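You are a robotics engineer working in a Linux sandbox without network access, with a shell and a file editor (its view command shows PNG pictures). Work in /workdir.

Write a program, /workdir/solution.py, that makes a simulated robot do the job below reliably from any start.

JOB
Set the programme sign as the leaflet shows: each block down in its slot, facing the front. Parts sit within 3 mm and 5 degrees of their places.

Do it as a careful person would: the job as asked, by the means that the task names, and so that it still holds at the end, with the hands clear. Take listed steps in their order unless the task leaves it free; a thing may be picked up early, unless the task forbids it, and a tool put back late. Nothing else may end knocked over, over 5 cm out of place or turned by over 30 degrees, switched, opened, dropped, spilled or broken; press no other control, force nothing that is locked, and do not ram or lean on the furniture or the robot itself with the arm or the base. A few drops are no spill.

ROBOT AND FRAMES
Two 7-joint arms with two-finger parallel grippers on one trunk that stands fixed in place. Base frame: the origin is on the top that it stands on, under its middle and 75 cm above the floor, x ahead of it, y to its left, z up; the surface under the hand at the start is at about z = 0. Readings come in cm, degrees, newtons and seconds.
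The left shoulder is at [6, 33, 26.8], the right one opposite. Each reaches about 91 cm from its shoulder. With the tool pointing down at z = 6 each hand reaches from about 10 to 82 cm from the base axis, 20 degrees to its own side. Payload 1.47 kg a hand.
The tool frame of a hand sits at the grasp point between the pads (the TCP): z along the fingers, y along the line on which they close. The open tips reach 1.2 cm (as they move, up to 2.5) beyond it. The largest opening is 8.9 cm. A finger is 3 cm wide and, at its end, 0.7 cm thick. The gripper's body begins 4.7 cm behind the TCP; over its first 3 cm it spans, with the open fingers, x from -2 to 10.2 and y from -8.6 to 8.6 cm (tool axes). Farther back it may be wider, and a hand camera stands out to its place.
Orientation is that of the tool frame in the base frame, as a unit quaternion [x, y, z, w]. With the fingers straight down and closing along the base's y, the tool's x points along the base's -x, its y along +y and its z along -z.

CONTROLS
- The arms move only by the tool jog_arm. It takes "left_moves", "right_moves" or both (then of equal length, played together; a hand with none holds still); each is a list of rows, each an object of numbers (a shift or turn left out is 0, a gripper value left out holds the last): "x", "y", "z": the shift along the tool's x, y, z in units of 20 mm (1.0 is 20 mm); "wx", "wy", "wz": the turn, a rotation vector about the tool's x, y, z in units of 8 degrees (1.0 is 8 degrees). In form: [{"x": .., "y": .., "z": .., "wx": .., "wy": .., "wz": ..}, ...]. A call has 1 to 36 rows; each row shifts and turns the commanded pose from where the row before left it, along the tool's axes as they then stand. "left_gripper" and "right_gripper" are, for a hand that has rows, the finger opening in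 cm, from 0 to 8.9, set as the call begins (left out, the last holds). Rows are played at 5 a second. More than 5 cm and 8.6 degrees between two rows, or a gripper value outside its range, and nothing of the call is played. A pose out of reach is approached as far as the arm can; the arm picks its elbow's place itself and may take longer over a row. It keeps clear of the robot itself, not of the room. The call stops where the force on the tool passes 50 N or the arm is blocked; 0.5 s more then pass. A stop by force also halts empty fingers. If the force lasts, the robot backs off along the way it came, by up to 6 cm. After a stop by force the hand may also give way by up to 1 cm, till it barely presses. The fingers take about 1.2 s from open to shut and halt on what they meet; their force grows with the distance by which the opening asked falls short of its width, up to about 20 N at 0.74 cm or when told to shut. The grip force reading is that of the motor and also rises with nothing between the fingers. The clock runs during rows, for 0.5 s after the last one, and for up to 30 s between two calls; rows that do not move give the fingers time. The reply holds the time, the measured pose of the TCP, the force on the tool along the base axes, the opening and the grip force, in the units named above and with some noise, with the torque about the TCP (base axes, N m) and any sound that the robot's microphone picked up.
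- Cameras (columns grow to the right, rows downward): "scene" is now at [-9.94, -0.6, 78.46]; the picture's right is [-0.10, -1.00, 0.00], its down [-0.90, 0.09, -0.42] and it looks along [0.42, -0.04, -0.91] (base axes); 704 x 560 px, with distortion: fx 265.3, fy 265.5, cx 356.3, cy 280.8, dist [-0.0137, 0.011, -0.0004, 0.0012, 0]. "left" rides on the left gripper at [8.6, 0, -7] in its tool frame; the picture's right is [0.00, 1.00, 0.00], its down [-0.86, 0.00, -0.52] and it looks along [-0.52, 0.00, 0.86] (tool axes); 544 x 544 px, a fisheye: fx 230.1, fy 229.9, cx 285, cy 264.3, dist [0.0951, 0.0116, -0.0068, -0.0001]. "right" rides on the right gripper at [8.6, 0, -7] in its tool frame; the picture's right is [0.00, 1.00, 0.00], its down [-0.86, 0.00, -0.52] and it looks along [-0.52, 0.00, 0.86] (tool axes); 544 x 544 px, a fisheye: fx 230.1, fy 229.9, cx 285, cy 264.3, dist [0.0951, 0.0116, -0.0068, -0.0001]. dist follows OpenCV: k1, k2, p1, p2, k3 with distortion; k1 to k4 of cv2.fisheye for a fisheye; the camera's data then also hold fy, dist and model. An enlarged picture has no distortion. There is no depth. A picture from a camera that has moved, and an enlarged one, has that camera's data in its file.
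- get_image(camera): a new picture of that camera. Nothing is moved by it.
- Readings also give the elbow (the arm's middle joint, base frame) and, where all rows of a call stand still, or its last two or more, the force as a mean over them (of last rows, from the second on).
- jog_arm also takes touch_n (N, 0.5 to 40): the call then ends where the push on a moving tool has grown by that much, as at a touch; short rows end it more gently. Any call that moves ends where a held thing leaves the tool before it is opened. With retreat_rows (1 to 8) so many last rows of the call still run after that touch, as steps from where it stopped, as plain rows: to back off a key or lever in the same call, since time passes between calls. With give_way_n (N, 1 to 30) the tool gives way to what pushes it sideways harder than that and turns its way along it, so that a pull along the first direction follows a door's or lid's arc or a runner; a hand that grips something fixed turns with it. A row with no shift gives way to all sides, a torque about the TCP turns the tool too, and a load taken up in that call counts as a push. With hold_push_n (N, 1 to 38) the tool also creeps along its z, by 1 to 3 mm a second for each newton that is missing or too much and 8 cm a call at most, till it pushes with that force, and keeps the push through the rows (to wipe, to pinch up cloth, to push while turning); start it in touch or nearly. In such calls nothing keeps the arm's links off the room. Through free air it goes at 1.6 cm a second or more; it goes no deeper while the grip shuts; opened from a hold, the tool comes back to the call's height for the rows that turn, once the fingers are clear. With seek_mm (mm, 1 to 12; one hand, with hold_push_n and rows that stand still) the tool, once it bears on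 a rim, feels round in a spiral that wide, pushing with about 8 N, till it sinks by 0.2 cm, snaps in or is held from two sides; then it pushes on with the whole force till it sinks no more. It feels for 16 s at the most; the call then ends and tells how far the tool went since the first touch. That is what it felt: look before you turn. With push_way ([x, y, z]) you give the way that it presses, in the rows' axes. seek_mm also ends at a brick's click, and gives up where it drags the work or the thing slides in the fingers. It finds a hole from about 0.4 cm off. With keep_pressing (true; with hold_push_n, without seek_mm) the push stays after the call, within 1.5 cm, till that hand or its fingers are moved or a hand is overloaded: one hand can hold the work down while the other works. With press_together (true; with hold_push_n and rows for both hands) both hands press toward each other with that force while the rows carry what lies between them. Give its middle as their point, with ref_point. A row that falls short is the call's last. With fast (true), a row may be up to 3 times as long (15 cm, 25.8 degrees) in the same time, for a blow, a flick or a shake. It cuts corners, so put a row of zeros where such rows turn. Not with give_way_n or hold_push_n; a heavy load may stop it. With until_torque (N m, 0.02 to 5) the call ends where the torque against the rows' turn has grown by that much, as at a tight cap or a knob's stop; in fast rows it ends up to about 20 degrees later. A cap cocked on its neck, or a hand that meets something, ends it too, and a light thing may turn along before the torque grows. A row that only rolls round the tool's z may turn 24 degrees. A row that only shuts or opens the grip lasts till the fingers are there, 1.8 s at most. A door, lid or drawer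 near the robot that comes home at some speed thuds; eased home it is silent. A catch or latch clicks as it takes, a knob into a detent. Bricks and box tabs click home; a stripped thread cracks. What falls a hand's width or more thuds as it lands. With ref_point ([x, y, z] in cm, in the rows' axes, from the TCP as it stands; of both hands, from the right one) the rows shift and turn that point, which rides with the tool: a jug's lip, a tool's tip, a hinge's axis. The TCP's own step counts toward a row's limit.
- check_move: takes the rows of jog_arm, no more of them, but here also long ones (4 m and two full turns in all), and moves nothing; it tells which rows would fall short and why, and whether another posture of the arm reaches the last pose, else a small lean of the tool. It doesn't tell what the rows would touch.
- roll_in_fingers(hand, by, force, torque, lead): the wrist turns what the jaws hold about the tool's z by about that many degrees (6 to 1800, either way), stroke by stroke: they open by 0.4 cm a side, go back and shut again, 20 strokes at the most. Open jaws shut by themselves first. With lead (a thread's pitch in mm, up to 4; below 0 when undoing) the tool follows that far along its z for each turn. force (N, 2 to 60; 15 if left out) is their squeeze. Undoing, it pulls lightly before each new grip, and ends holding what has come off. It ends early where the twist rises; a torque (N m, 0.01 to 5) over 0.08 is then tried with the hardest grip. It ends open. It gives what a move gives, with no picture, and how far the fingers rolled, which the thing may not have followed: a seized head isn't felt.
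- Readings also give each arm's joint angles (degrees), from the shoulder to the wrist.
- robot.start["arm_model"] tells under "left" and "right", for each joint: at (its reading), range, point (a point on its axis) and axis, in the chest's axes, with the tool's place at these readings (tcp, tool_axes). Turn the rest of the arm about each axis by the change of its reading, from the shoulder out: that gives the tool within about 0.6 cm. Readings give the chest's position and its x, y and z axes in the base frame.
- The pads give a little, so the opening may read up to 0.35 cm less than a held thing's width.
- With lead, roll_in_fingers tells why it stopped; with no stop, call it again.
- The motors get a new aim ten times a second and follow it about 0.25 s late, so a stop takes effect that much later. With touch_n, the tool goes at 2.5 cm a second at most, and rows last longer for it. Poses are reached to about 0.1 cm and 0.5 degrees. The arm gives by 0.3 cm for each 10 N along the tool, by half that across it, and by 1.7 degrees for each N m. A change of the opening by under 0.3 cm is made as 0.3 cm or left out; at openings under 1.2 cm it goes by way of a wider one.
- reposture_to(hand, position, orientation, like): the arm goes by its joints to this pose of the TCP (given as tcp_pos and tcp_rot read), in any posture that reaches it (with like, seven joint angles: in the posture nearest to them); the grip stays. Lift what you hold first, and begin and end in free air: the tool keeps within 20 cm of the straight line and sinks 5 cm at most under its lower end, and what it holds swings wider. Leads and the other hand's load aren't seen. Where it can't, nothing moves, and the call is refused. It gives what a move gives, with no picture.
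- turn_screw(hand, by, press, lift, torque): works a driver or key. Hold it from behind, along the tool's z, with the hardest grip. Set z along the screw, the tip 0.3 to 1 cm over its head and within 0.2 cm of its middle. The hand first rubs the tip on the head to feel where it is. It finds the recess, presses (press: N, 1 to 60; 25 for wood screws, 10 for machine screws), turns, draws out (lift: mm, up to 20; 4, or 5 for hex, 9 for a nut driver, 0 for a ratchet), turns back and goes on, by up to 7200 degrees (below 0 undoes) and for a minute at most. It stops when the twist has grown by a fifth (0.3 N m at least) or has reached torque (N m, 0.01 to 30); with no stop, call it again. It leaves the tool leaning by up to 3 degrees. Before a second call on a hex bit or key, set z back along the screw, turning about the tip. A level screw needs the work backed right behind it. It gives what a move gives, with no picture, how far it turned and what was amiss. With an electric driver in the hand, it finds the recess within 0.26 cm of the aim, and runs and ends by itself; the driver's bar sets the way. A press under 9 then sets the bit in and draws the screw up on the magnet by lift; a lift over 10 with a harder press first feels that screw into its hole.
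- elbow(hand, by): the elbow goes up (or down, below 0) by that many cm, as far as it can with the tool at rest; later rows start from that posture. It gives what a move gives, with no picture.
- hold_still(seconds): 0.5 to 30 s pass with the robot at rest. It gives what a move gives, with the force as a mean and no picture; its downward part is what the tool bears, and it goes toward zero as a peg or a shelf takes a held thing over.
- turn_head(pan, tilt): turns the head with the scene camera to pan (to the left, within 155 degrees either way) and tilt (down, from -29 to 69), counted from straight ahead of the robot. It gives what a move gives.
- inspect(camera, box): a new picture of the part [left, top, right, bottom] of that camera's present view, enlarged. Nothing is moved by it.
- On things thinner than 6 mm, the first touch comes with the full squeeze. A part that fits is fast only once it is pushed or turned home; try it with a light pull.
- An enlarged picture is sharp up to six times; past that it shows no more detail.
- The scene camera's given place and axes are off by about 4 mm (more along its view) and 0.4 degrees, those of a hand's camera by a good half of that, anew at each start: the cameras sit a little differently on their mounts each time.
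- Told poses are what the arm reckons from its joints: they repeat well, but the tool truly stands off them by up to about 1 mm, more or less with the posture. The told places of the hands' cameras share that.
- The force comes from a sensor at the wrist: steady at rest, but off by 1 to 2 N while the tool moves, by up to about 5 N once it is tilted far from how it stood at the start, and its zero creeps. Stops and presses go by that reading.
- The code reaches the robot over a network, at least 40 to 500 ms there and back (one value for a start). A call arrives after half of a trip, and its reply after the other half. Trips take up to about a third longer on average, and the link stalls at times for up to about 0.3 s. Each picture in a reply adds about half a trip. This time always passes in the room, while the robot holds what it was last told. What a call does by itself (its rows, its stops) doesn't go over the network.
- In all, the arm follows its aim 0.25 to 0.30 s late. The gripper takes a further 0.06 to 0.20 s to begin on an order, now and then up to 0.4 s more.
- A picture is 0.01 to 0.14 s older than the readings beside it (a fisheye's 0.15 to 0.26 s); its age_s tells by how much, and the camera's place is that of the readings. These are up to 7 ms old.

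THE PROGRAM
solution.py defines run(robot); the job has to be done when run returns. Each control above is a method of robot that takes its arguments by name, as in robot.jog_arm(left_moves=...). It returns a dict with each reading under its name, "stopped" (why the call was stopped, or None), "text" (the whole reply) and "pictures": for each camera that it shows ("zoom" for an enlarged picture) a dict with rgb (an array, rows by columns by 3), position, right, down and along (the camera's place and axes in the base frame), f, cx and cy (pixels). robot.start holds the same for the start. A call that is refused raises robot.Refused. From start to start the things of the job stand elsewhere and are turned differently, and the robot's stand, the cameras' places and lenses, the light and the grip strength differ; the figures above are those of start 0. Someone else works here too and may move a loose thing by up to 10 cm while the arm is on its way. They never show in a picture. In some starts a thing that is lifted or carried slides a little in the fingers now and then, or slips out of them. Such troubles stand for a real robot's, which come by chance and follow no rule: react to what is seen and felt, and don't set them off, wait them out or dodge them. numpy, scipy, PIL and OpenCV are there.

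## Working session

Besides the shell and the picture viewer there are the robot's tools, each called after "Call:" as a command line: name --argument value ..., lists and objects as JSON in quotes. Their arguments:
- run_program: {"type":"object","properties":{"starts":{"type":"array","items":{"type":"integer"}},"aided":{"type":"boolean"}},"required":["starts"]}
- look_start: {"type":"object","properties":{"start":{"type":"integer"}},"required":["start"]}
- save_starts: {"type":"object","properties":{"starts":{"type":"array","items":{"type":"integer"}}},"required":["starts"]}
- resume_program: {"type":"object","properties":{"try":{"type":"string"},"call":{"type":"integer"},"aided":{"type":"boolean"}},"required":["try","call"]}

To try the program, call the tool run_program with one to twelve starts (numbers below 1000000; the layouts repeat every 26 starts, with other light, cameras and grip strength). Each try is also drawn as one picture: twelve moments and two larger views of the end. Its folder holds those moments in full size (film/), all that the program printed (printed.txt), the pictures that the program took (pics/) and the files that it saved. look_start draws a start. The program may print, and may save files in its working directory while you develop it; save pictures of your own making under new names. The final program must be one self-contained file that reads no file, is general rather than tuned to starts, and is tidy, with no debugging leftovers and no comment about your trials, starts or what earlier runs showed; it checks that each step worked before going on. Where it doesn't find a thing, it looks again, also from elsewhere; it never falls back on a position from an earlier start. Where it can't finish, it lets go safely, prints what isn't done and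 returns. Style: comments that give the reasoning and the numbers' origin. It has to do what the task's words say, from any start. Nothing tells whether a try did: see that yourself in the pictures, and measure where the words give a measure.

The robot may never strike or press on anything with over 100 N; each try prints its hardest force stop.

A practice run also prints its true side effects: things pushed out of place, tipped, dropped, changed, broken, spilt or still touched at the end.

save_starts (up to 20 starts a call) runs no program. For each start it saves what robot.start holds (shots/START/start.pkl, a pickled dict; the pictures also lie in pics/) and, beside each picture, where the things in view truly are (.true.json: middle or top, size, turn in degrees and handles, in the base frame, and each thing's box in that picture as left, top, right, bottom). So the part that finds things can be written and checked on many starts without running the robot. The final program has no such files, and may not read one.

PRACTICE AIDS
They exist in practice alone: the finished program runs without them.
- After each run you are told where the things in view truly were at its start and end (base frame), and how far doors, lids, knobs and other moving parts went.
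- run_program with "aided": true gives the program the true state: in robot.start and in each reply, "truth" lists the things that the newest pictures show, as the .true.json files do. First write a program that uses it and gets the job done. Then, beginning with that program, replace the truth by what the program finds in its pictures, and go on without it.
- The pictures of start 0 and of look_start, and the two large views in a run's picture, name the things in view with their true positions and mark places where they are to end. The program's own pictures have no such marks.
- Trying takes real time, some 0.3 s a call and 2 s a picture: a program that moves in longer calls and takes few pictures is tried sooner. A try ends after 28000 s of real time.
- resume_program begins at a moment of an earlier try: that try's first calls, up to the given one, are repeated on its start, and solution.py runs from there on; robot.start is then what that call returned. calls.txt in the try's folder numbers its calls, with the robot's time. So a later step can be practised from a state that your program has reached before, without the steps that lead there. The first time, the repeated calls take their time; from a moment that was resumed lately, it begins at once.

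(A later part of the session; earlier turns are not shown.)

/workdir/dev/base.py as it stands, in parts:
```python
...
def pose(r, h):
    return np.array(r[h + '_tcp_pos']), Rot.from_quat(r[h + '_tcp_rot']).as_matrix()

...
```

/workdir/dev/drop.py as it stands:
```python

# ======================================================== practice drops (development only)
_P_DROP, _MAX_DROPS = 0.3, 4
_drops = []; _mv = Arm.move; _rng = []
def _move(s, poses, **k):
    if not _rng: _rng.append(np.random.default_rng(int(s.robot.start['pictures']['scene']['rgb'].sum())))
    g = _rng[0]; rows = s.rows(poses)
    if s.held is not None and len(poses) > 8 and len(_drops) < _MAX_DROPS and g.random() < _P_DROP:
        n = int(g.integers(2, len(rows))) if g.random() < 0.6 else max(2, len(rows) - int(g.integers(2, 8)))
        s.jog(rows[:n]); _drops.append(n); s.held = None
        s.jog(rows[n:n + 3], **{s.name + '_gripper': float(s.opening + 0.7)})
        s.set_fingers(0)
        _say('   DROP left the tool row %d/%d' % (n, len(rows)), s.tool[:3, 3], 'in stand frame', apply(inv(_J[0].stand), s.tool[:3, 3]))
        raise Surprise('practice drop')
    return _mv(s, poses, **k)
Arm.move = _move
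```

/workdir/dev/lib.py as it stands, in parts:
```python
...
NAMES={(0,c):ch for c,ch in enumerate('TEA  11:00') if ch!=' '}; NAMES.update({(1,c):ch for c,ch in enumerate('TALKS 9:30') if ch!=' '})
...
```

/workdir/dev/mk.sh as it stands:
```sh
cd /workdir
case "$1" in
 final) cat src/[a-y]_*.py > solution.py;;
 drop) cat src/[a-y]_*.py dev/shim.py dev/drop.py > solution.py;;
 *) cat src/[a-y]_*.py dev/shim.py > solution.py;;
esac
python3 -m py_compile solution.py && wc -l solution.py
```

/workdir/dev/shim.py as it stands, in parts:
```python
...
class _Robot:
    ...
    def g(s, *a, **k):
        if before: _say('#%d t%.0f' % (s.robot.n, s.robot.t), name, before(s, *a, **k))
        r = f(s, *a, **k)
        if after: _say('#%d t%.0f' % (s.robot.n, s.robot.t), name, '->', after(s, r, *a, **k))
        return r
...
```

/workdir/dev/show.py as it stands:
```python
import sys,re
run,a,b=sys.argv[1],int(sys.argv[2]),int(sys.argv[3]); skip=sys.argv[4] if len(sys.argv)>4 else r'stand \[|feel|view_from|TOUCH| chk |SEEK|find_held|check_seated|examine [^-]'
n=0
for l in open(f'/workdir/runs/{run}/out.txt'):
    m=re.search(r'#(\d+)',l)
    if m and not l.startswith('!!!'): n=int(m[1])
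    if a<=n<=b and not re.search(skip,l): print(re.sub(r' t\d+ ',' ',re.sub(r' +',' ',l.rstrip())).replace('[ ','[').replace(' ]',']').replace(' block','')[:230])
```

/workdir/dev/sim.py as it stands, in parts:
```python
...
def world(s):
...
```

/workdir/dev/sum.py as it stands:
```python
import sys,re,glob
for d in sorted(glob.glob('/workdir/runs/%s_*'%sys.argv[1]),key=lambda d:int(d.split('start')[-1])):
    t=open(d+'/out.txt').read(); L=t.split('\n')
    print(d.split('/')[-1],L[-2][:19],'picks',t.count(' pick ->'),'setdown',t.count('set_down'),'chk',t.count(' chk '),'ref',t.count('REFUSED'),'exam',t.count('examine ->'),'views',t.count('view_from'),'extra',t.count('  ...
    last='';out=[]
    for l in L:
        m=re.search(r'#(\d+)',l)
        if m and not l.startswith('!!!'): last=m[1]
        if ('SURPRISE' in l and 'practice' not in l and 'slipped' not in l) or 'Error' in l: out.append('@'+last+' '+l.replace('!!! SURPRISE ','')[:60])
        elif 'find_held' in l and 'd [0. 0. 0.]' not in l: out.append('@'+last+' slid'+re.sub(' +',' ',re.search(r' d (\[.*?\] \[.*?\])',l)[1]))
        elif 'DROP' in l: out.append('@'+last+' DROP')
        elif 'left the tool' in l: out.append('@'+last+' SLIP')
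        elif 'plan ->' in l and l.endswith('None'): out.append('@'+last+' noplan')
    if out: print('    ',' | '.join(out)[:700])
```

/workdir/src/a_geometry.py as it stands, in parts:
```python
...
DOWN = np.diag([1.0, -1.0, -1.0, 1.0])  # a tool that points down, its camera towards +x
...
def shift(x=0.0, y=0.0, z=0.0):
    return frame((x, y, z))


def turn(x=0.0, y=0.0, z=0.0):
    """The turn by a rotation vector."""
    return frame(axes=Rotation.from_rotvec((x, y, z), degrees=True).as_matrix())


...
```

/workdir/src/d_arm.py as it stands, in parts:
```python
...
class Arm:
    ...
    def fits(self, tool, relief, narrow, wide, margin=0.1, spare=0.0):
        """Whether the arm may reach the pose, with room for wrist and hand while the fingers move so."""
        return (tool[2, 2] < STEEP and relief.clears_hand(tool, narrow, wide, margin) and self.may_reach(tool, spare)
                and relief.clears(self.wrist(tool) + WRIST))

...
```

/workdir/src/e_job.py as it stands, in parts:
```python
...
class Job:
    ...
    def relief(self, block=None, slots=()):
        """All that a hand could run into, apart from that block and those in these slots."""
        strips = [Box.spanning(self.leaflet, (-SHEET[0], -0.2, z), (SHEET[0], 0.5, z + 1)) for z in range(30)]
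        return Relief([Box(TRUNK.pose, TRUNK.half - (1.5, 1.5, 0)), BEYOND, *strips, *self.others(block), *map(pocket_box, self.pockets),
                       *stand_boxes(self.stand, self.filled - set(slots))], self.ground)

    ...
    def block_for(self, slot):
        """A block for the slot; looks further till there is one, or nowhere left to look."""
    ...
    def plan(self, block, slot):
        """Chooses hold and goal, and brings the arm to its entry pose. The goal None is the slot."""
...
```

```bash
cd /workdir/dev; export OMP_NUM_THREADS=1; cat > v3.py <<'E'
# offline planning over true layouts
from sim import *
def one(s):
    j=world(s); out=[]; t00=time.time()
    for a in j.arms:
        n=sum(a.fits(j.stand @ turn(z=yaw) @ shift(-3, 0, 17) @ DOWN, j.relief(), 0, 3) for yaw in (0,90,180,270)); out.append('%s%d'%(a.name[0],n))
    for slot in sorted(NAMES):
        c=[b for b in j.blocks if slot in b.slots]
        if c:
            b=j.block_for(slot); t0=time.time(); p=j.plan(b,slot); dt=time.time()-t0
            if p is None: out.append('%s NONE%s'%(NAMES[slot],b.pose[:2,3]))
            else:
                (arm,g,w),goal=p; tilt=np.degrees(np.arccos(min(1,-g[2,2])))
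                if goal is not None or tilt>5 or w<2.5: out.append('%s%s %s w%.1f t%.0f%s'%(NAMES[slot],b.pose[:2,3].round().astype(int),arm.name[0],w,tilt,'' if goal is None else ' STAGE z%.1f %.0fs'%(goal[2,3],dt)))
            j.blocks.remove(b)
        j.filled.add(slot)
    return '%d (%.0fs): '%(s,time.time()-t00)+' | '.join(out)
if __name__=='__main__':
    for o in Pool(2).map(one,range(26)): print(o)
E
time python3 v3.py; cd ..; sh dev/mk.sh drop
```

```text
0 (1s): l4 | r3 | :[ 23 -42] r w2.8 t15
1 (1s): l4 | r4
2 (1s): l4 | r4 | K[22 37] r w2.8 t15
3 (1s): l4 | r4 | A[ 20 -41] r w2.8 t15 | :[ 20 -47] r w2.8 t15
4 (1s): l4 | r4 | :[ 22 -42] r w2.8 t15
5 (1s): l4 | r3 | :[ 19 -40] r w2.8 t30
6 (1s): l4 | r3 | A[ 19 -31] l w2.8 t15
7 (2s): l4 | r4 | T[18 34] r w2.8 t30 | E[25 43] r w2.8 t15 | A[ 16 -15] r w2.8 t15 | :[ 16 -26] l w2.8 t15 | K[18 46] l w2.8 t15
8 (1s): l4 | r4 | K[22 37] r w2.8 t15 | 9[ 26 -38] r w2.8 t15 | :[ 19 -35] l w2.8 t15
9 (1s): l4 | r4 | K[22 37] r w2.8 t15
10 (1s): l4 | r3 | :[ 20 -41] r w2.8 t15
11 (1s): l4 | r4 | K[22 42] l w2.8 t15
12 (1s): l4 | r4 | K[22 37] r w2.8 t15 | :[ 22 -37] r w2.8 t30
13 (4s): l4 | r4 | A[ 17 -30] l w2.8 t15 | :[ 17 -42] r w2.8 t30 STAGE z2.3 2s | A[ 17 -36] r w2.8 t30 | K[17 31] r w2.8 t15
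14 (2s): l4 | r3 | K[19 37] l w2.8 t30 | :[ 22 -37] l w2.8 t15
15 (1s): l4 | r3 | T[23 23] l w2.8 t15 | :[ 22 -37] r w2.8 t30
16 (1s): l4 | r4 | :[ 23 -36] r w2.8 t15
17 (2s): l3 | r4 | K[19 37] l w2.8 t30 | :[ 22 -37] l w2.8 t15
18 (1s): l3 | r4
19 (1s): l4 | r4 | :[ 22 -37] r w2.8 t30 | K[22 37] r w2.8 t15
20 (1s): l4 | r4 | :[ 23 -41] r w2.8 t15
21 (2s): l3 | r4 | 0[ 37 -41] r w2.8 t15 | A[ 22 -41] r w2.8 t15
22 (2s): l3 | r4 | A[ 17 -25] l w2.8 t15 | :[ 17 -37] l w2.8 t45 | A[ 17 -31] r w2.8 t45 | L[24 40] l w2.8 t15 | K[17 37] r w2.8 t45 | 9[ 24 -40] r w2.8 t15
23 (1s): l4 | r4 | :[ 21 -41] r w2.8 t15
24 (4s): l4 | r4 | A[ 17 -30] l w2.8 t15 | :[ 18 -42] r w2.8 t30 STAGE z2.3 2s | A[ 17 -36] r w2.8 t30 | K[17 31] r w2.8 t30
25 (1s): l4 | r4 | A[ 20 -40] r w2.8 t30 | :[ 20 -45] r w2.8 t15
1562 solution.py
real	0m23.989s
user	0m45.242s
sys	0m0.230s
```

Call:
run_program --starts '[4,15,16,22,23,7,13,17]' --aided true

```text
start 4: the program ran to its end; ended at 1099 s after 715 calls; force stops 0; side effects: none; picture: runs/018_start4/film.png
truly, at the start (base frame, cm): stepped sign stand middle [24.6, -4.7, 3.4], turned -76.0 degrees; letter t block middle [21.8, 20.7, 3.2], turned -90.0 degrees; letter a block middle [22.0, -36.2, 3.2], turned -90.0 degrees; letter l block middle [29.3, 35.2, 3.2], turned -90.0 degrees; letter k block middle [21.8, 32.3, 3.2], turned -90.0 degrees; letter s block middle [36.8, 26.4, 3.2], turned -90.0 degrees; number nine block middle [27.6, -45.5, 3.2], turned -91.0 degrees; colon block middle [22.0, -42.0, 3.2], turned -90.0 degrees; number three block middle [29.5, -27.5, 3.2], turned -90.0 degrees; number zero block middle [37.0, -36.2, 3.2], turned -90.0 degrees; letter t block middle [36.8, 20.6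, 3.2], turned -90.0 degrees; letter e block middle [29.3, 29.4, 3.2], turned -90.0 degrees; letter a block middle [22.0, -30.4, 3.2], turned -90.0 degrees; number one block middle [37.0, -30.4, 3.2], turned -90.0 degrees; number one block middle [37.0, -42.0, 3.2], turned -90.0 degrees; colon block middle [29.3, 17.8, 3.2], turned -90.0 degrees
truly, at the end (base frame, cm): stepped sign stand middle [24.6, -4.7, 3.4], turned -76.0 degrees; letter t block middle [18.5, 7.9, 3.9], turned -76.0 degrees; letter a block middle [25.0, 6.4, 7.9], turned -76.0 degrees; letter l block middle [25.8, 3.5, 7.9], turned -75.0 degrees; letter k block middle [26.6, 0.5, 7.9], turned -76.0 degrees; letter s block middle [27.3, -2.4, 7.9], turned -76.0 degrees; number nine block middle [28.9, -8.3, 7.9], turned -75.0 degrees; colon block middle [23.8, -12.8, 3.9], turned -76.0 degrees; number three block middle [30.4, -14.3, 7.9], turned -76.0 degrees; number zero block middle [25.3, -18.7, 3.9], turned -75.0 degrees; letter t block middle [24.3, 9.3, 7.9], turned -75.0 degrees; letter e block middle [19.3, 5.0, 3.9], turned -75.0 degrees; letter a block middle [20.0, 2.0, 3.9], turned -75.0 degrees; number one block middle [22.3, -6.9, 3.9], turned -76.0 degrees; number one block middle [23.0, -9.9, 3.9], turned -76.0 degrees; colon block middle [29.6, -11.3, 7.9], turned -76.0 degrees
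Looking again: practice drop
Looking again: practice drop
Looking again: the fingers did not close on the block
Looking again: practice drop
Looking again: practice drop
The sign is set.

start 15: the program ran to its end; ended at 1404 s after 700 calls; force stops 0; side effects: none; picture: runs/018_start15/film.png
truly, at the start (base frame, cm): stepped sign stand middle [24.5, -3.2, 3.4], turned -30.0 degrees; letter t block middle [23.3, 22.9, 3.2], turned -86.0 degrees; letter a block middle [22.0, -31.2, 3.2], turned -90.0 degrees; letter l block middle [29.7, 37.9, 3.2], turned -86.0 degrees; letter k block middle [22.4, 34.5, 3.2], turned -86.0 degrees; letter s block middle [37.8, 29.8, 3.2], turned -86.0 degrees; number nine block middle [29.5, -39.9, 3.2], turned -90.0 degrees; colon block middle [22.0, -37.0, 3.2], turned -90.0 degrees; number three block middle [29.5, -22.5, 3.2], turned -90.0 degrees; number zero block middle [37.0, -31.2, 3.2], turned -90.0 degrees; letter t block middle [38.3, 24.0, 3.2], turned -86.0 degrees; letter e block middle [30.1, 32.1, 3.2], turned -86.0 degrees; letter a block middle [22.0, -25.4, 3.2], turned -90.0 degrees; number one block middle [37.0, -25.4, 3.2], turned -90.0 degrees; number one block middle [37.0, -37.0, 3.2], turned -90.0 degrees; colon block middle [31.0, 20.6, 3.2], turned -86.0 degrees
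truly, at the end (base frame, cm): stepped sign stand middle [24.5, -3.2, 3.4], turned -30.0 degrees; letter t block middle [14.1, 6.4, 7.9], turned -30.0 degrees; letter a block middle [16.8, 4.9, 7.9], turned -30.0 degrees; letter l block middle [19.4, 3.3, 7.9], turned -30.0 degrees; letter k block middle [22.0, 1.8, 7.9], turned -30.0 degrees; letter s block middle [24.7, 0.3, 7.9], turned -30.0 degrees; number nine block middle [30.1, -2.7, 7.9], turned -29.0 degrees; colon block middle [29.7, -9.4, 3.9], turned -30.0 degrees; number three block middle [35.3, -5.8, 7.9], turned -30.0 degrees; number zero block middle [32.3, -10.9, 3.9], turned -30.0 degrees; letter t block middle [38.3, 24.0, 3.2], turned -86.0 degrees; letter e block middle [13.8, -0.4, 3.9], turned -30.0 degrees; letter a block middle [16.4, -1.9, 3.9], turned -30.0 degrees; number one block middle [24.4, -6.4, 3.9], turned -30.0 degrees; number one block middle [27.1, -7.9, 3.9], turned -29.0 degrees; colon block middle [32.7, -4.3, 7.9], turned -30.0 degrees
Looking again: practice drop
Looking again: there is no place to set the block down
Looking again: practice drop
Looking again: practice drop
Looking again: practice drop
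Not done: lower step, slot 1

start 16: the program ran to its end; ended at 2066 s after 1217 calls; force stops 0; side effects: none; picture: runs/018_start16/film.png
truly, at the start (base frame, cm): stepped sign stand middle [23.8, -0.5, 3.4], turned 163.0 degrees; letter t block middle [22.7, 23.0, 3.2], turned -84.0 degrees; letter a block middle [21.7, -30.7, 3.2], turned -81.0 degrees; letter l block middle [28.8, 38.2, 3.2], turned -84.0 degrees; letter k block middle [21.6, 34.6, 3.2], turned -84.0 degrees; letter s block middle [37.1, 30.3, 3.2], turned -84.0 degrees; number nine block middle [30.5, -38.1, 3.2], turned -81.0 degrees; colon block middle [22.7, -36.4, 3.2], turned -81.0 degrees; number three block middle [27.8, -20.9, 3.2], turned -81.0 degrees; number zero block middle [36.6, -28.4, 3.2], turned -81.0 degrees; letter t block middle [37.7, 24.5, 3.2], turned -84.0 degrees; letter e block middle [29.3, 32.4, 3.2], turned -84.0 degrees; letter a block middle [20.8, -25.0, 3.2], turned -81.0 degrees; number one block middle [33.4, -21.3, 3.2], turned -95.0 degrees; number one block middle [37.5, -34.1, 3.2], turned -81.0 degrees; colon block middle [30.5, 20.9, 3.2], turned -84.0 degrees
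truly, at the end (base frame, cm): stepped sign stand middle [23.8, -0.5, 3.4], turned 163.0 degrees; letter t block middle [36.0, -7.7, 7.9], turned 163.0 degrees; letter a block middle [33.0, -6.8, 7.9], turned 163.0 degrees; letter l block middle [30.2, -5.8, 7.9], turned 163.0 degrees; letter k block middle [27.2, -4.9, 7.9], turned 163.0 degrees; letter s block middle [24.3, -4.1, 7.9], turned 163.0 degrees; number nine block middle [18.5, -2.2, 7.9], turned 163.0 degrees; colon block middle [15.5, -1.3, 7.9], turned 163.0 degrees; number three block middle [12.7, -0.4, 7.9], turned 163.0 degrees; number zero block middle [9.7, 0.5, 7.9], turned 163.0 degrees; letter t block middle [37.7, -2.0, 3.9], turned 163.0 degrees; letter e block middle [34.8, -1.0, 3.9], turned 162.0 degrees; letter a block middle [31.9, -0.1, 3.9], turned 162.0 degrees; number one block middle [20.3, 3.5, 3.9], turned 163.0 degrees; number one block middle [23.1, 2.6, 3.9], turned 162.0 degrees; colon block middle [17.3, 4.4, 3.9], turned 163.0 degrees
Looking again: practice drop
Looking again: the left hand did not get through (None)
Looking again: practice drop
Looking again: practice drop
Looking again: practice drop
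Looking again: the fingers did not get down to the block
The sign is set.

start 22: the program ran to its end; ended at 1297 s after 815 calls; force stops 0; side effects: none; picture: runs/018_start22/film.png
truly, at the start (base frame, cm): stepped sign stand middle [18.7, -0.3, 3.4], turned -73.0 degrees; letter t block middle [17.0, 25.4, 3.2], turned -90.0 degrees; letter a block middle [17.0, -31.2, 3.2], turned -90.0 degrees; letter l block middle [24.5, 39.9, 3.2], turned -90.0 degrees; letter k block middle [17.0, 37.0, 3.2], turned -90.0 degrees; letter s block middle [32.0, 31.2, 3.2], turned -90.0 degrees; number nine block middle [24.5, -39.9, 3.2], turned -90.0 degrees; colon block middle [17.0, -37.0, 3.2], turned -90.0 degrees; number three block middle [24.5, -22.5, 3.2], turned -90.0 degrees; number zero block middle [32.0, -31.2, 3.2], turned -90.0 degrees; letter t block middle [32.0, 25.4, 3.2], turned -90.0 degrees; letter e block middle [24.5, 34.1, 3.2], turned -90.0 degrees; letter a block middle [17.0, -25.4, 3.2], turned -90.0 degrees; number one block middle [32.0, -25.4, 3.2], turned -90.0 degrees; number one block middle [32.0, -37.0, 3.2], turned -90.0 degrees; colon block middle [24.5, 22.5, 3.2], turned -90.0 degrees
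truly, at the end (base frame, cm): stepped sign stand middle [18.7, -0.4, 3.4], turned -74.0 degrees; letter t block middle [12.1, 12.0, 3.9], turned -73.0 degrees; letter a block middle [18.8, 10.8, 7.9], turned -74.0 degrees; letter l block middle [19.6, 7.8, 7.9], turned -74.0 degrees; letter k block middle [20.5, 4.9, 7.9], turned -74.0 degrees; letter s block middle [21.4, 2.0, 7.9], turned -74.0 degrees; number nine block middle [23.1, -3.8, 7.9], turned -73.0 degrees; colon block middle [18.2, -8.5, 3.9], turned -74.0 degrees; number three block middle [24.8, -9.8, 7.9], turned -73.0 degrees; number zero block middle [19.9, -14.4, 3.9], turned -74.0 degrees; letter t block middle [17.9, 13.7, 7.9], turned -74.0 degrees; letter e block middle [13.0, 9.1, 3.9], turned -73.0 degrees; letter a block middle [13.9, 6.1, 3.9], turned -73.0 degrees; number one block middle [16.5, -2.6, 3.9], turned -74.0 degrees; number one block middle [17.3, -5.6, 3.9], turned -73.0 degrees; colon block middle [23.9, -6.8, 7.9], turned -74.0 degrees
Looking again: practice drop
Looking again: practice drop
Looking again: practice drop
Looking again: practice drop
The sign is set.

start 23: the program ran to its end; ended at 2411 s after 1406 calls; force stops 0; side effects: none; picture: runs/018_start23/film.png
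truly, at the start (base frame, cm): stepped sign stand middle [23.1, -4.2, 3.4], turned -5.0 degrees; letter t block middle [20.8, 20.0, 3.2], turned -91.0 degrees; letter a block middle [20.7, -35.4, 3.2], turned -84.0 degrees; letter l block middle [28.5, 34.3, 3.2], turned -91.0 degrees; letter k block middle [21.0, 31.6, 3.2], turned -91.0 degrees; letter s block middle [35.9, 25.5, 3.2], turned -91.0 degrees; number nine block middle [29.1, -43.2, 3.2], turned -84.0 degrees; colon block middle [21.3, -41.2, 3.2], turned -84.0 degrees; number three block middle [27.2, -25.9, 3.2], turned -84.0 degrees; number zero block middle [35.6, -33.7, 3.2], turned -84.0 degrees; letter t block middle [35.8, 19.7, 3.2], turned -91.0 degrees; letter e block middle [28.4, 28.5, 3.2], turned -91.0 degrees; letter a block middle [20.0, -29.6, 3.2], turned -84.0 degrees; number one block middle [34.9, -28.0, 3.2], turned -84.0 degrees; number one block middle [36.2, -39.5, 3.2], turned -84.0 degrees; colon block middle [28.2, 16.9, 3.2], turned -91.0 degrees
truly, at the end (base frame, cm): stepped sign stand middle [23.1, -4.2, 3.4], turned -5.0 degrees; letter t block middle [9.2, -5.9, 3.9], turned -4.0 degrees; letter a block middle [12.7, -0.2, 7.9], turned -5.0 degrees; letter l block middle [15.7, -0.4, 7.9], turned -5.0 degrees; letter k block middle [18.8, -0.7, 7.9], turned -4.0 degrees; letter s block middle [21.8, -0.9, 7.9], turned -5.0 degrees; number nine block middle [27.9, -1.3, 7.9], turned -4.0 degrees; colon block middle [30.5, -7.6, 3.9], turned -4.0 degrees; number three block middle [34.0, -1.9, 7.9], turned -5.0 degrees; number zero block middle [33.5, -7.8, 3.9], turned -5.0 degrees; letter t block middle [9.6, 0.1, 7.9], turned -4.0 degrees; letter e block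 middle [18.0, -16.5, 2.3], turned -118.0 degrees; letter a block middle [15.3, -6.4, 3.9], turned -5.0 degrees; number one block middle [24.4, -7.1, 3.9], turned -5.0 degrees; number one block middle [27.4, -7.3, 3.9], turned -4.0 degrees; colon block middle [30.9, -1.6, 7.9], turned -5.0 degrees
Looking again: practice drop
Looking again: practice drop
Looking again: practice drop
Looking again: practice drop
Looking again: the block slipped out of the fingers
Looking again: the block slipped out of the fingers
Looking again: the block slipped out of the fingers
Not done: lower step, slot 2

start 7: the program ran to its end; ended at 986 s after 688 calls; force stops 0; side effects: none; picture: runs/018_start7/film.png
truly, at the start (base frame, cm): stepped sign stand middle [20.9, 9.4, 3.4], turned -90.0 degrees; letter t block middle [17.8, 34.0, 3.2], turned -89.0 degrees; letter a block middle [16.0, -20.6, 3.2], turned -90.0 degrees; letter l block middle [25.1, 48.6, 3.2], turned -89.0 degrees; letter k block middle [17.7, 45.6, 3.2], turned -89.0 degrees; letter s block middle [32.7, 39.9, 3.2], turned -89.0 degrees; number nine block middle [23.5, -29.2, 3.2], turned -90.0 degrees; colon block middle [16.0, -26.4, 3.2], turned -90.0 degrees; number three block middle [23.4, -11.8, 3.2], turned -90.0 degrees; number zero block middle [31.0, -20.5, 3.2], turned -90.0 degrees; letter t block middle [32.8, 34.1, 3.2], turned -89.0 degrees; letter e block middle [25.2, 42.8, 3.2], turned -89.0 degrees; letter a block middle [16.0, -14.8, 3.2], turned -90.0 degrees; number one block middle [31.0, -14.7, 3.2], turned -90.0 degrees; number one block middle [31.0, -26.3, 3.2], turned -90.0 degrees; colon block middle [25.3, 31.2, 3.2], turned -89.0 degrees
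truly, at the end (base frame, cm): stepped sign stand middle [20.9, 9.4, 3.4], turned -90.0 degrees; letter t block middle [18.0, 23.1, 3.9], turned -90.0 degrees; letter a block middle [24.0, 20.1, 7.9], turned -89.0 degrees; letter l block middle [24.0, 17.0, 7.9], turned -90.0 degrees; letter k block middle [24.0, 13.9, 7.9], turned -90.0 degrees; letter s block middle [24.0, 10.9, 7.9], turned -90.0 degrees; number nine block middle [24.1, 4.9, 7.9], turned -90.0 degrees; colon block middle [18.1, 1.8, 3.9], turned -89.0 degrees; number three block middle [24.2, -1.2, 7.9], turned -90.0 degrees; number zero block middle [24.2, -4.3, 7.9], turned -90.0 degrees; letter t block middle [24.0, 23.2, 7.9], turned -90.0 degrees; letter e block middle [18.0, 20.0, 3.9], turned -89.0 degrees; letter a block middle [18.0, 17.0, 3.9], turned -90.0 degrees; number one block middle [18.1, 7.8, 3.9], turned -90.0 degrees; number one block middle [18.1, 4.8, 3.9], turned -90.0 degrees; colon block middle [24.2, 1.8, 7.9], turned -90.0 degrees
Looking again: the fingers did not get down to the block
Looking again: practice drop
Looking again: practice drop
Looking again: practice drop
Looking again: practice drop
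The sign is set.

start 13: the program ran to its end; ended at 1369 s after 832 calls; force stops 0; side effects: none; picture: runs/018_start13/film.png
truly, at the start (base frame, cm): stepped sign stand middle [20.9, -5.4, 3.4], turned -91.0 degrees; letter t block middle [17.8, 19.2, 3.2], turned -88.0 degrees; letter a block middle [17.0, -36.2, 3.2], turned -90.0 degrees; letter l block middle [24.8, 33.9, 3.2], turned -88.0 degrees; letter k block middle [17.4, 30.8, 3.2], turned -88.0 degrees; letter s block middle [32.6, 25.5, 3.2], turned -88.0 degrees; number nine block middle [24.5, -44.9, 3.2], turned -90.0 degrees; colon block middle [17.0, -42.0, 3.2], turned -90.0 degrees; number three block middle [24.5, -27.5, 3.2], turned -90.0 degrees; number zero block middle [32.0, -36.2, 3.2], turned -90.0 degrees; letter t block middle [32.8, 19.7, 3.2], turned -88.0 degrees; letter e block middle [25.0, 28.1, 3.2], turned -88.0 degrees; letter a block middle [17.0, -30.4, 3.2], turned -90.0 degrees; number one block middle [32.0, -30.4, 3.2], turned -90.0 degrees; number one block middle [32.0, -42.0, 3.2], turned -90.0 degrees; colon block middle [25.3, 16.5, 3.2], turned -88.0 degrees
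truly, at the end (base frame, cm): stepped sign stand middle [20.7, -5.9, 3.4], turned -90.0 degrees; letter t block middle [17.8, 7.9, 3.9], turned -90.0 degrees; letter a block middle [23.8, 4.8, 7.9], turned -89.0 degrees; letter l block middle [23.8, 1.8, 7.9], turned -89.0 degrees; letter k block middle [23.8, -1.3, 7.9], turned -90.0 degrees; letter s block middle [23.9, -4.3, 7.9], turned -90.0 degrees; number nine block middle [23.9, -10.4, 7.9], turned -89.0 degrees; colon block middle [23.9, -13.5, 7.9], turned -90.0 degrees; number three block middle [23.9, -16.5, 7.9], turned -90.0 degrees; number zero block middle [17.9, -19.6, 3.9], turned -90.0 degrees; letter t block middle [23.8, 7.9, 7.9], turned -90.0 degrees; letter e block middle [17.8, 4.8, 3.9], turned -90.0 degrees; letter a block middle [17.8, 1.7, 3.9], turned -90.0 degrees; number one block middle [17.9, -7.4, 3.9], turned -89.0 degrees; number one block middle [17.9, -10.5, 3.9], turned -89.0 degrees; colon block middle [17.9, -13.5, 3.9], turned -89.0 degrees
Looking again: practice drop
Looking again: practice drop
Looking again: practice drop
Looking again: practice drop
The sign is set.

start 17: the program ran to its end; ended at 1410 s after 887 calls; force stops 0; side effects: none; picture: runs/018_start17/film.png
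truly, at the start (base frame, cm): stepped sign stand middle [24.9, -3.5, 3.4], turned -145.0 degrees; letter t block middle [18.7, 25.3, 3.2], turned -90.0 degrees; letter a block middle [22.0, -31.2, 3.2], turned -90.0 degrees; letter l block middle [26.1, 39.9, 3.2], turned -90.0 degrees; letter k block middle [18.6, 36.9, 3.2], turned -90.0 degrees; letter s block middle [33.7, 31.2, 3.2], turned -90.0 degrees; number nine block middle [29.5, -39.9, 3.2], turned -90.0 degrees; colon block middle [22.0, -37.0, 3.2], turned -90.0 degrees; number three block middle [29.5, -22.5, 3.2], turned -90.0 degrees; number zero block middle [37.0, -31.2, 3.2], turned -90.0 degrees; letter t block middle [33.7, 25.4, 3.2], turned -90.0 degrees; letter e block middle [26.2, 34.1, 3.2], turned -90.0 degrees; letter a block middle [22.0, -25.4, 3.2], turned -90.0 degrees; number one block middle [37.0, -25.4, 3.2], turned -90.0 degrees; number one block middle [37.0, -37.0, 3.2], turned -90.0 degrees; colon block middle [26.3, 22.5, 3.2], turned -90.0 degrees
truly, at the end (base frame, cm): stepped sign stand middle [24.9, -3.5, 3.4], turned -145.0 degrees; letter t block middle [38.0, 1.8, 7.9], turned -145.0 degrees; letter a block middle [35.4, 0.0, 7.9], turned -145.0 degrees; letter l block middle [33.0, -1.7, 7.9], turned -145.0 degrees; letter k block middle [30.5, -3.5, 7.9], turned -145.0 degrees; letter s block middle [5.5, 3.4, 0.6], turned 47.0 degrees; number nine block middle [23.0, -8.7, 7.9], turned -145.0 degrees; colon block middle [20.4, -10.5, 7.9], turned -145.0 degrees; number three block middle [18.0, -12.3, 7.9], turned -145.0 degrees; number zero block middle [12.0, -9.1, 3.9], turned -145.0 degrees; letter t block middle [34.5, 6.7, 3.9], turned -145.0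 degrees; letter e block middle [32.0, 5.0, 3.9], turned -145.0 degrees; letter a block middle [29.5, 3.2, 3.9], turned -145.0 degrees; number one block middle [22.0, -2.1, 3.9], turned -145.0 degrees; number one block middle [19.5, -3.9, 3.9], turned -145.0 degrees; colon block middle [17.0, -5.6, 3.9], turned -145.0 degrees
Looking again: practice drop
Looking again: practice drop
Looking again: practice drop
Looking again: practice drop
Not done: upper step, slot 5
```

```bash
cd /workdir; python3 dev/sum.py 018; for s in 15 17 23; do echo == $s; python3 dev/brief.py 018_start$s; done
```

```text
018_start4 calls 715 real 644  picks 24 setdown 3 chk 5 ref 0 exam 7 views 16 extra 0
     @88 DROP | @141 DROP | @169 the fingers did not close on the block | @228 DROP | @259 DROP
018_start7 calls 688 real 560  picks 23 setdown 2 chk 12 ref 0 exam 6 views 14 extra 1
     @74 the fingers did not get down to the block | @213 DROP | @418 DROP | @484 DROP | @554 DROP
018_start13 calls 832 real 747  picks 26 setdown 5 chk 62 ref 0 exam 6 views 14 extra 3
     @86 DROP | @140 DROP | @280 DROP | @317 DROP
018_start15 calls 700 real 803  picks 26 setdown 5 chk 1 ref 0 exam 11 views 32 extra 1
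     @50 noplan | @59 DROP | @107 noplan | @107 noplan | @117 there is no place to set the block down | @117 there is no place to set the block down | @152 noplan | @200 DROP | @232 DROP | @266 DROP | @303 noplan
018_start16 calls 1217 real 128 picks 33 setdown 9 chk 2 ref 0 exam 22 views 71 extra 0
     @291 DROP | @320 the left hand did not get through (None) | @438 DROP | @468 DROP | @551 DROP | @581 noplan | @610 noplan | @639 noplan | @663 noplan | @692 noplan | @721 noplan | @745 noplan | @745 noplan | @745 noplan | @760 noplan | @760 noplan | @760 noplan | @775 noplan | @775 noplan | @798 the fingers did not get down to the block | @868 noplan
018_start17 calls 887 real 813  picks 24 setdown 4 chk 21 ref 0 exam 13 views 53 extra 0
     @228 DROP | @307 DROP | @462 DROP | @559 DROP | @642 noplan | @832 noplan | @882 noplan
018_start22 calls 815 real 752  picks 30 setdown 9 chk 19 ref 1 exam 6 views 12 extra 0
     @57 DROP | @78 noplan | @142 DROP | @220 DROP | @267 DROP
018_start23 calls 1406 real 133 picks 35 setdown 12 chk 28 ref 1 exam 31 views 108 extra 0
     @88 DROP | @284 DROP | @473 DROP | @536 DROP | @863 SLIP | @911 SLIP | @1192 SLIP
== 15
50 ex _ side(63.9,-29.1,1.3)44 q.31 | 50 NOPLAN _ | 
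59 DROP | 81 ex _ FD(16.6,4.2,7.5)44 q1 | 81 ex ? side(64.2,-29.3,1.3)55 q.33 | 81 ex _ side(61.7,-28.8,1.3)79 q.28 | 85 _ lw2.6>up(11.5,-13.0,2.3)100 | 107 ex T DOWN(11.5,-13.0,2.4)-82 q1 | 107 NOPLAN ? | 107 NOPLAN _ | 111 T rw2.6>FU(9.5,-14.0,0.6)172 | 117 !there is no place to set the block do | 117 !there is no place to set the block do | 137 ex T DOWN(11.6,-13.1,2.3)-82 q1 | 137 ex _ FD(64.8,-28.9,0.6)-92 q.23 | 141 T rw2.6>FU(28.5,10.5,0.6)-24 | 152 NOPLAN _ | 158 T lw2.6>up(9.5,16.5,2.3)107 | 177 T rw1.2>up(35.0,9.5,2.3)-175 | 194 T lw1.2>SLOT | 
200 DROP | 222 ex T FU(34.9,6.1,0.6)-92 q.90 | 226 T lw2.6>FU(11.5,-12.5,0.6)-30 | 
232 DROP | 253 ex _ FD(10.7,-6.6,0.6)6 q.92 | 257 _ rw2.6>FD(11.5,17.0,0.6)171 | 
266 DROP | 285 ex T FU(10.1,8.7,0.6)150 q.88 | 285 ex _ side(63.8,-29.0,1.3)48 q.28 | 291 T rw2.6>up(34.0,8.5,2.3)-124 | 303 NOPLAN _ | 473 T lw1.2>SLOT
== 17

228 DROP | 254 ex _ FD(39.5,-3.2,0.5)57 q.81 | 258 _ rw4.6>FD(26.0,11.5,0.6)-148 | 275 _ lw2.6>DOWN(19.0,12.5,2.3)-100 | 297 ex 0 up(19.0,12.6,2.3)79 q.93 | 301 0 lw1.2>SLOT | 
307 DROP | 333 ex 0 up(11.5,-6.8,5.2)-150 q.97 | 337 0 rw1.2>SLOT | 
462 DROP | 526 ex ? up(18.9,31.1,3.2)89 q.94 | 538 ex ? up(26.3,28.2,3.2)90 q1 | 549 ex ? up(29.4,-28.3,3.2)90 q1 | 
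559 DROP | 579 ex 9 FU(29.6,-16.3,0.7)-46 q.86 | 583 9 rw2.6>FU(27.5,12.5,0.6)63 | 599 9 lw2.6>up(19.5,9.0,2.3)122 | 642 ex S FU(5.5,3.3,0.7)137 q.93 | 642 NOPLAN S | 646 9 lw1.2>SLOT | 686 ex ? up(29.4,-28.3,3.2)89 q1 | 699 ex ? up(26.3,28.2,3.1)91 q1 | 712 ex ? up(18.7,31.1,3.1)91 q1 | 820 ex S FU(5.5,3.4,0.7)137 q.94 | 832 NOPLAN S | 870 ex S FU(5.5,3.3,0.6)137 q.77 | 882 NOPLAN S
== 23

88 DROP | 118 ex K up(20.9,31.5,3.2)-91 q.94 | 164 ex ? up(28.2,22.7,3.2)88 q1 | 185 ex ? up(27.9,-31.6,3.2)94 q.98 | 202 ex ? up(20.9,25.7,3.2)89 q.92 | 
284 DROP | 313 ex K up(21.0,31.5,3.2)-93 q.90 | 338 ex _ up(6.2,40.6,2.3)159 q.28 REMOVED | 371 ex _ up(2.8,10.1,2.3)37 q.13 REMOVED | 400 ex ? up(28.2,22.7,3.2)89 q1 | 421 ex ? up(27.9,-31.7,3.2)94 q.98 | 438 ex ? up(20.9,25.8,3.3)89 q.92 | 
473 DROP | 503 ex K up(20.9,31.5,3.2)-92 q.82 | 513 ex _ FD(12.7,9.9,0.7)48 q.97 | 525 ex 0 side(35.1,-31.6,3.2)99 q1 | 530 _ lw2.6>up(9.5,-16.0,2.3)-108 | 
536 DROP | 567 ex K up(20.9,31.5,3.2)-93 q.88 | 588 ex _ up(11.7,-4.9,5.1)6 q.97 | 598 ex 0 side(35.0,-31.6,3.2)99 q1 | 602 _ rw1.2>up(19.0,-16.5,2.3)176 | 623 ex : DOWN(18.9,-16.4,2.4)175 q.80 | 627 0 rw1.2>up(10.0,14.5,2.3)172 | 643 : rw1.2>side(18.5,-17.0,1.3)-3 | 658 : rw1.2>SLOT | 724 ex ? up(28.2,22.7,3.2)88 q1 | 737 ex ? up(27.7,-31.6,3.2)95 q1 | 754 ex ? up(20.9,25.7,3.2)88 q.93 | 759 0 rw1.2>SLOT | 
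863 SLIP | 889 ex K up(20.9,31.6,3.2)-93 q.88 | 899 ex L FU(32.9,33.6,2.1)3~14 q.97 | 903 L lw2.6>up(32.0,7.0,2.3)-100 | 
911 SLIP | 938 ex K up(20.9,31.6,3.2)-93 q.88 | 948 ex _ FD(29.3,3.1,0.6)-4 q.96 | 954 _ lw4.6>FD(11.0,-16.5,0.6)-165 | 971 _ lw2.6>up(10.0,-15.0,2.3)-122 | 994 ex L up(10.0,-15.0,2.3)-121 q.82 | 1042 ex ? up(28.2,22.7,3.2)89 q1 | 1063 ex ? up(27.9,-31.6,3.2)94 q.98 | 1080 ex ? up(20.9,25.8,3.3)89 q.94 | 1084 L lw1.2>SLOT | 
1192 SLIP | 1216 ex E FU(23.5,29.8,1.5)87 q.82 | 1227 ex _ FD(25.1,-13.8,0.6)-74 q.94 | 1233 E rw4.6>FU(25.0,8.0,0.6)27 | 1249 _ rw2.6>up(11.0,16.0,2.3)81 | 1271 ex 3 up(11.0,16.0,2.3)80 q.88 | 1275 E lw2.6>up(34.0,6.5,2.3)-128 | 1294 E lw1.2>up(33.0,7.5,2.3)64 | 1309 E lw1.2>up(11.0,-15.0,2.3)-8 | 1323 E lw1.2>up(9.5,-16.0,2.3)-102 | 1338 E lw1.2>up(18.0,-16.5,2.3)-118 | 1355 3 rw1.2>SLOT
```

```bash
cd /workdir; python3 dev/show.py 018_start23 1275 1345 'feel|stand|view_from' | cut -c1-230; echo; python3 dev/show.py 018_start15 105 120 | cut -c1-260
```

```text
#1275 plan -> (0, 1) E@[25. 8. 0.6] [-63.1 -0. -90.]F q0.82 ('left', 'w2.6', '[0. -2.52 1.25] [90. -60. -0.]', '[34. 6.5 2.3] [-127.7 0. 0.]', 'tilt 30')
#1281 pick -> E@[25.04 7.92 0.59] [-63.6 0. -89.9]F q0.82 w2.59 | true letter e [25.1, 8.0, 0.6] yaw -64.0 tilt 90
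 #1282 chk left: row 16 (row 16: joint 7 at its end; short by 1.4 cm and 0.0 degrees; AP)
 #1283 chk left: row 16 (row 16: joint 7 at its end; short by 1.4 cm and 0.0 degrees; AP)
 #1287 jog TOUCH [19.34, 8.83, 3.49] [0.6, -0.2, 1.4] 2.59 {}
#1289 set_down -> [17. 8. 2.3] [112.2 0. 0.]
#1294 plan -> (0, 1) E@[17. 8. 2.3] [112.2 0. 0.]F q0.82 ('left', 'w1.2', '[-0. -0. 3.8] [180. 0. 0.]', '[33. 7.5 2.3] [64.1 0. 0.]', 'tilt 0')
#1300 pick -> E@[16.96 7.97 2.29] [112.1 -0.1 -0.]F q0.82 w1.20 | true letter e [17.0, 8.0, 2.3] yaw 112.0 tilt 1
 #1303 jog TOUCH [33.0, 7.54, 6.05] [0.0, 0.4, 1.2] 1.2 {}
#1305 set_down -> [33. 7.5 2.3] [64.1 0. 0.]
#1309 plan -> (0, 1) E@[33. 7.5 2.3] [64.1 0. 0.]F q0.82 ('left', 'w1.2', '[0. 0. 2.2] [0. 0. 0.]', '[11. -15. 2.3] [-8.4 0. 0.]', 'tilt 0')
#1314 pick -> E@[32.98 7.43 2.3] [64. 0.2 -0.]F q0.82 w1.20 | true letter e [33.0, 7.5, 2.3] yaw 64.0 tilt 0
 #1317 jog TOUCH [11.04, -15.02, 4.79] [0.4, 0.6, 0.8] 1.2 {}
#1319 set_down -> [11. -15. 2.3] [-8.4 0. 0.]
#1323 plan -> (0, 1) E@[11. -15. 2.3] [-8.4 0. 0.]F q0.82 ('left', 'w1.2', '[0. 0. 2.2] [180. 0. 0.]', '[9.5 -16. 2.3] [-102.3 0. 0.]', 'tilt 0')
#1328 pick -> E@[11.05 -15.03 2.3] [-9. 0. 0.]F q0.82 w1.20 | true letter e [11.1, -15.0, 2.3] yaw -9.0 tilt 0
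 #1332 jog TOUCH [9.57, -16.02, 4.53] [0.6, 0.9, 0.7] 1.2 {}
#1334 set_down -> [9.5 -16. 2.3] [-102.3 0. 0.]
#1338 plan -> (0, 1) E@[9.5 -16. 2.3] [-102.3 0. 0.]F q0.82 ('left', 'w1.2', '[0. 0. 2.2] [180. 0. 0.]', '[18. -16.5 2.3] [-117.7 0. 0.]', 'tilt 0')
#1344 pick -> E@[9.53 -16.15 2.3] [-102.1 0.1 0.]F q0.82 w1.20 | true letter e [9.5, -16.1, 2.3] yaw -102.0 tilt 0

#107 examine -> T@[11.53 -13.04 2.35] [-81.9 0. 179.9]F q1.00 | true letter t [11.7, -13.1, 2.3] yaw -82.0 tilt 180
#107 plan -> (0, 0) ?@[64.24 -29.31 1.3] [-132.9 89.9 172.4]F q0.33 None
#107 drag -> False ?@[64.24 -29.31 1.3] [-132.9 89.9 172.4]F q0.33
#107 plan -> (0, 0) _@[61.67 -28.75 1.3] [-146.5 90. 134.4]F q0.28 None
#107 drag -> False _@[61.67 -28.75 1.3] [-146.5 90. 134.4]F q0.28
#111 plan -> (0, 0) T@[11.53 -13.04 2.35] [-81.9 0. 179.9]F q1.00 ('right', 'w2.6', '[0. -2.14 -2.62] [-90. -29.9 -180.]', '[9.5 -14. 0.6] [81.8 0. -90.]', 'tilt 30')
#117 pick -> T@[11.61 -13.07 2.33] [-82.6 0. 179.7]F q1.00 w2.60 | true letter t [11.6, -13.1, 2.3] yaw -83.0 tilt 180
!!! SURPRISE there is no place to set the down
!!! SURPRISE there is no place to set the down
```

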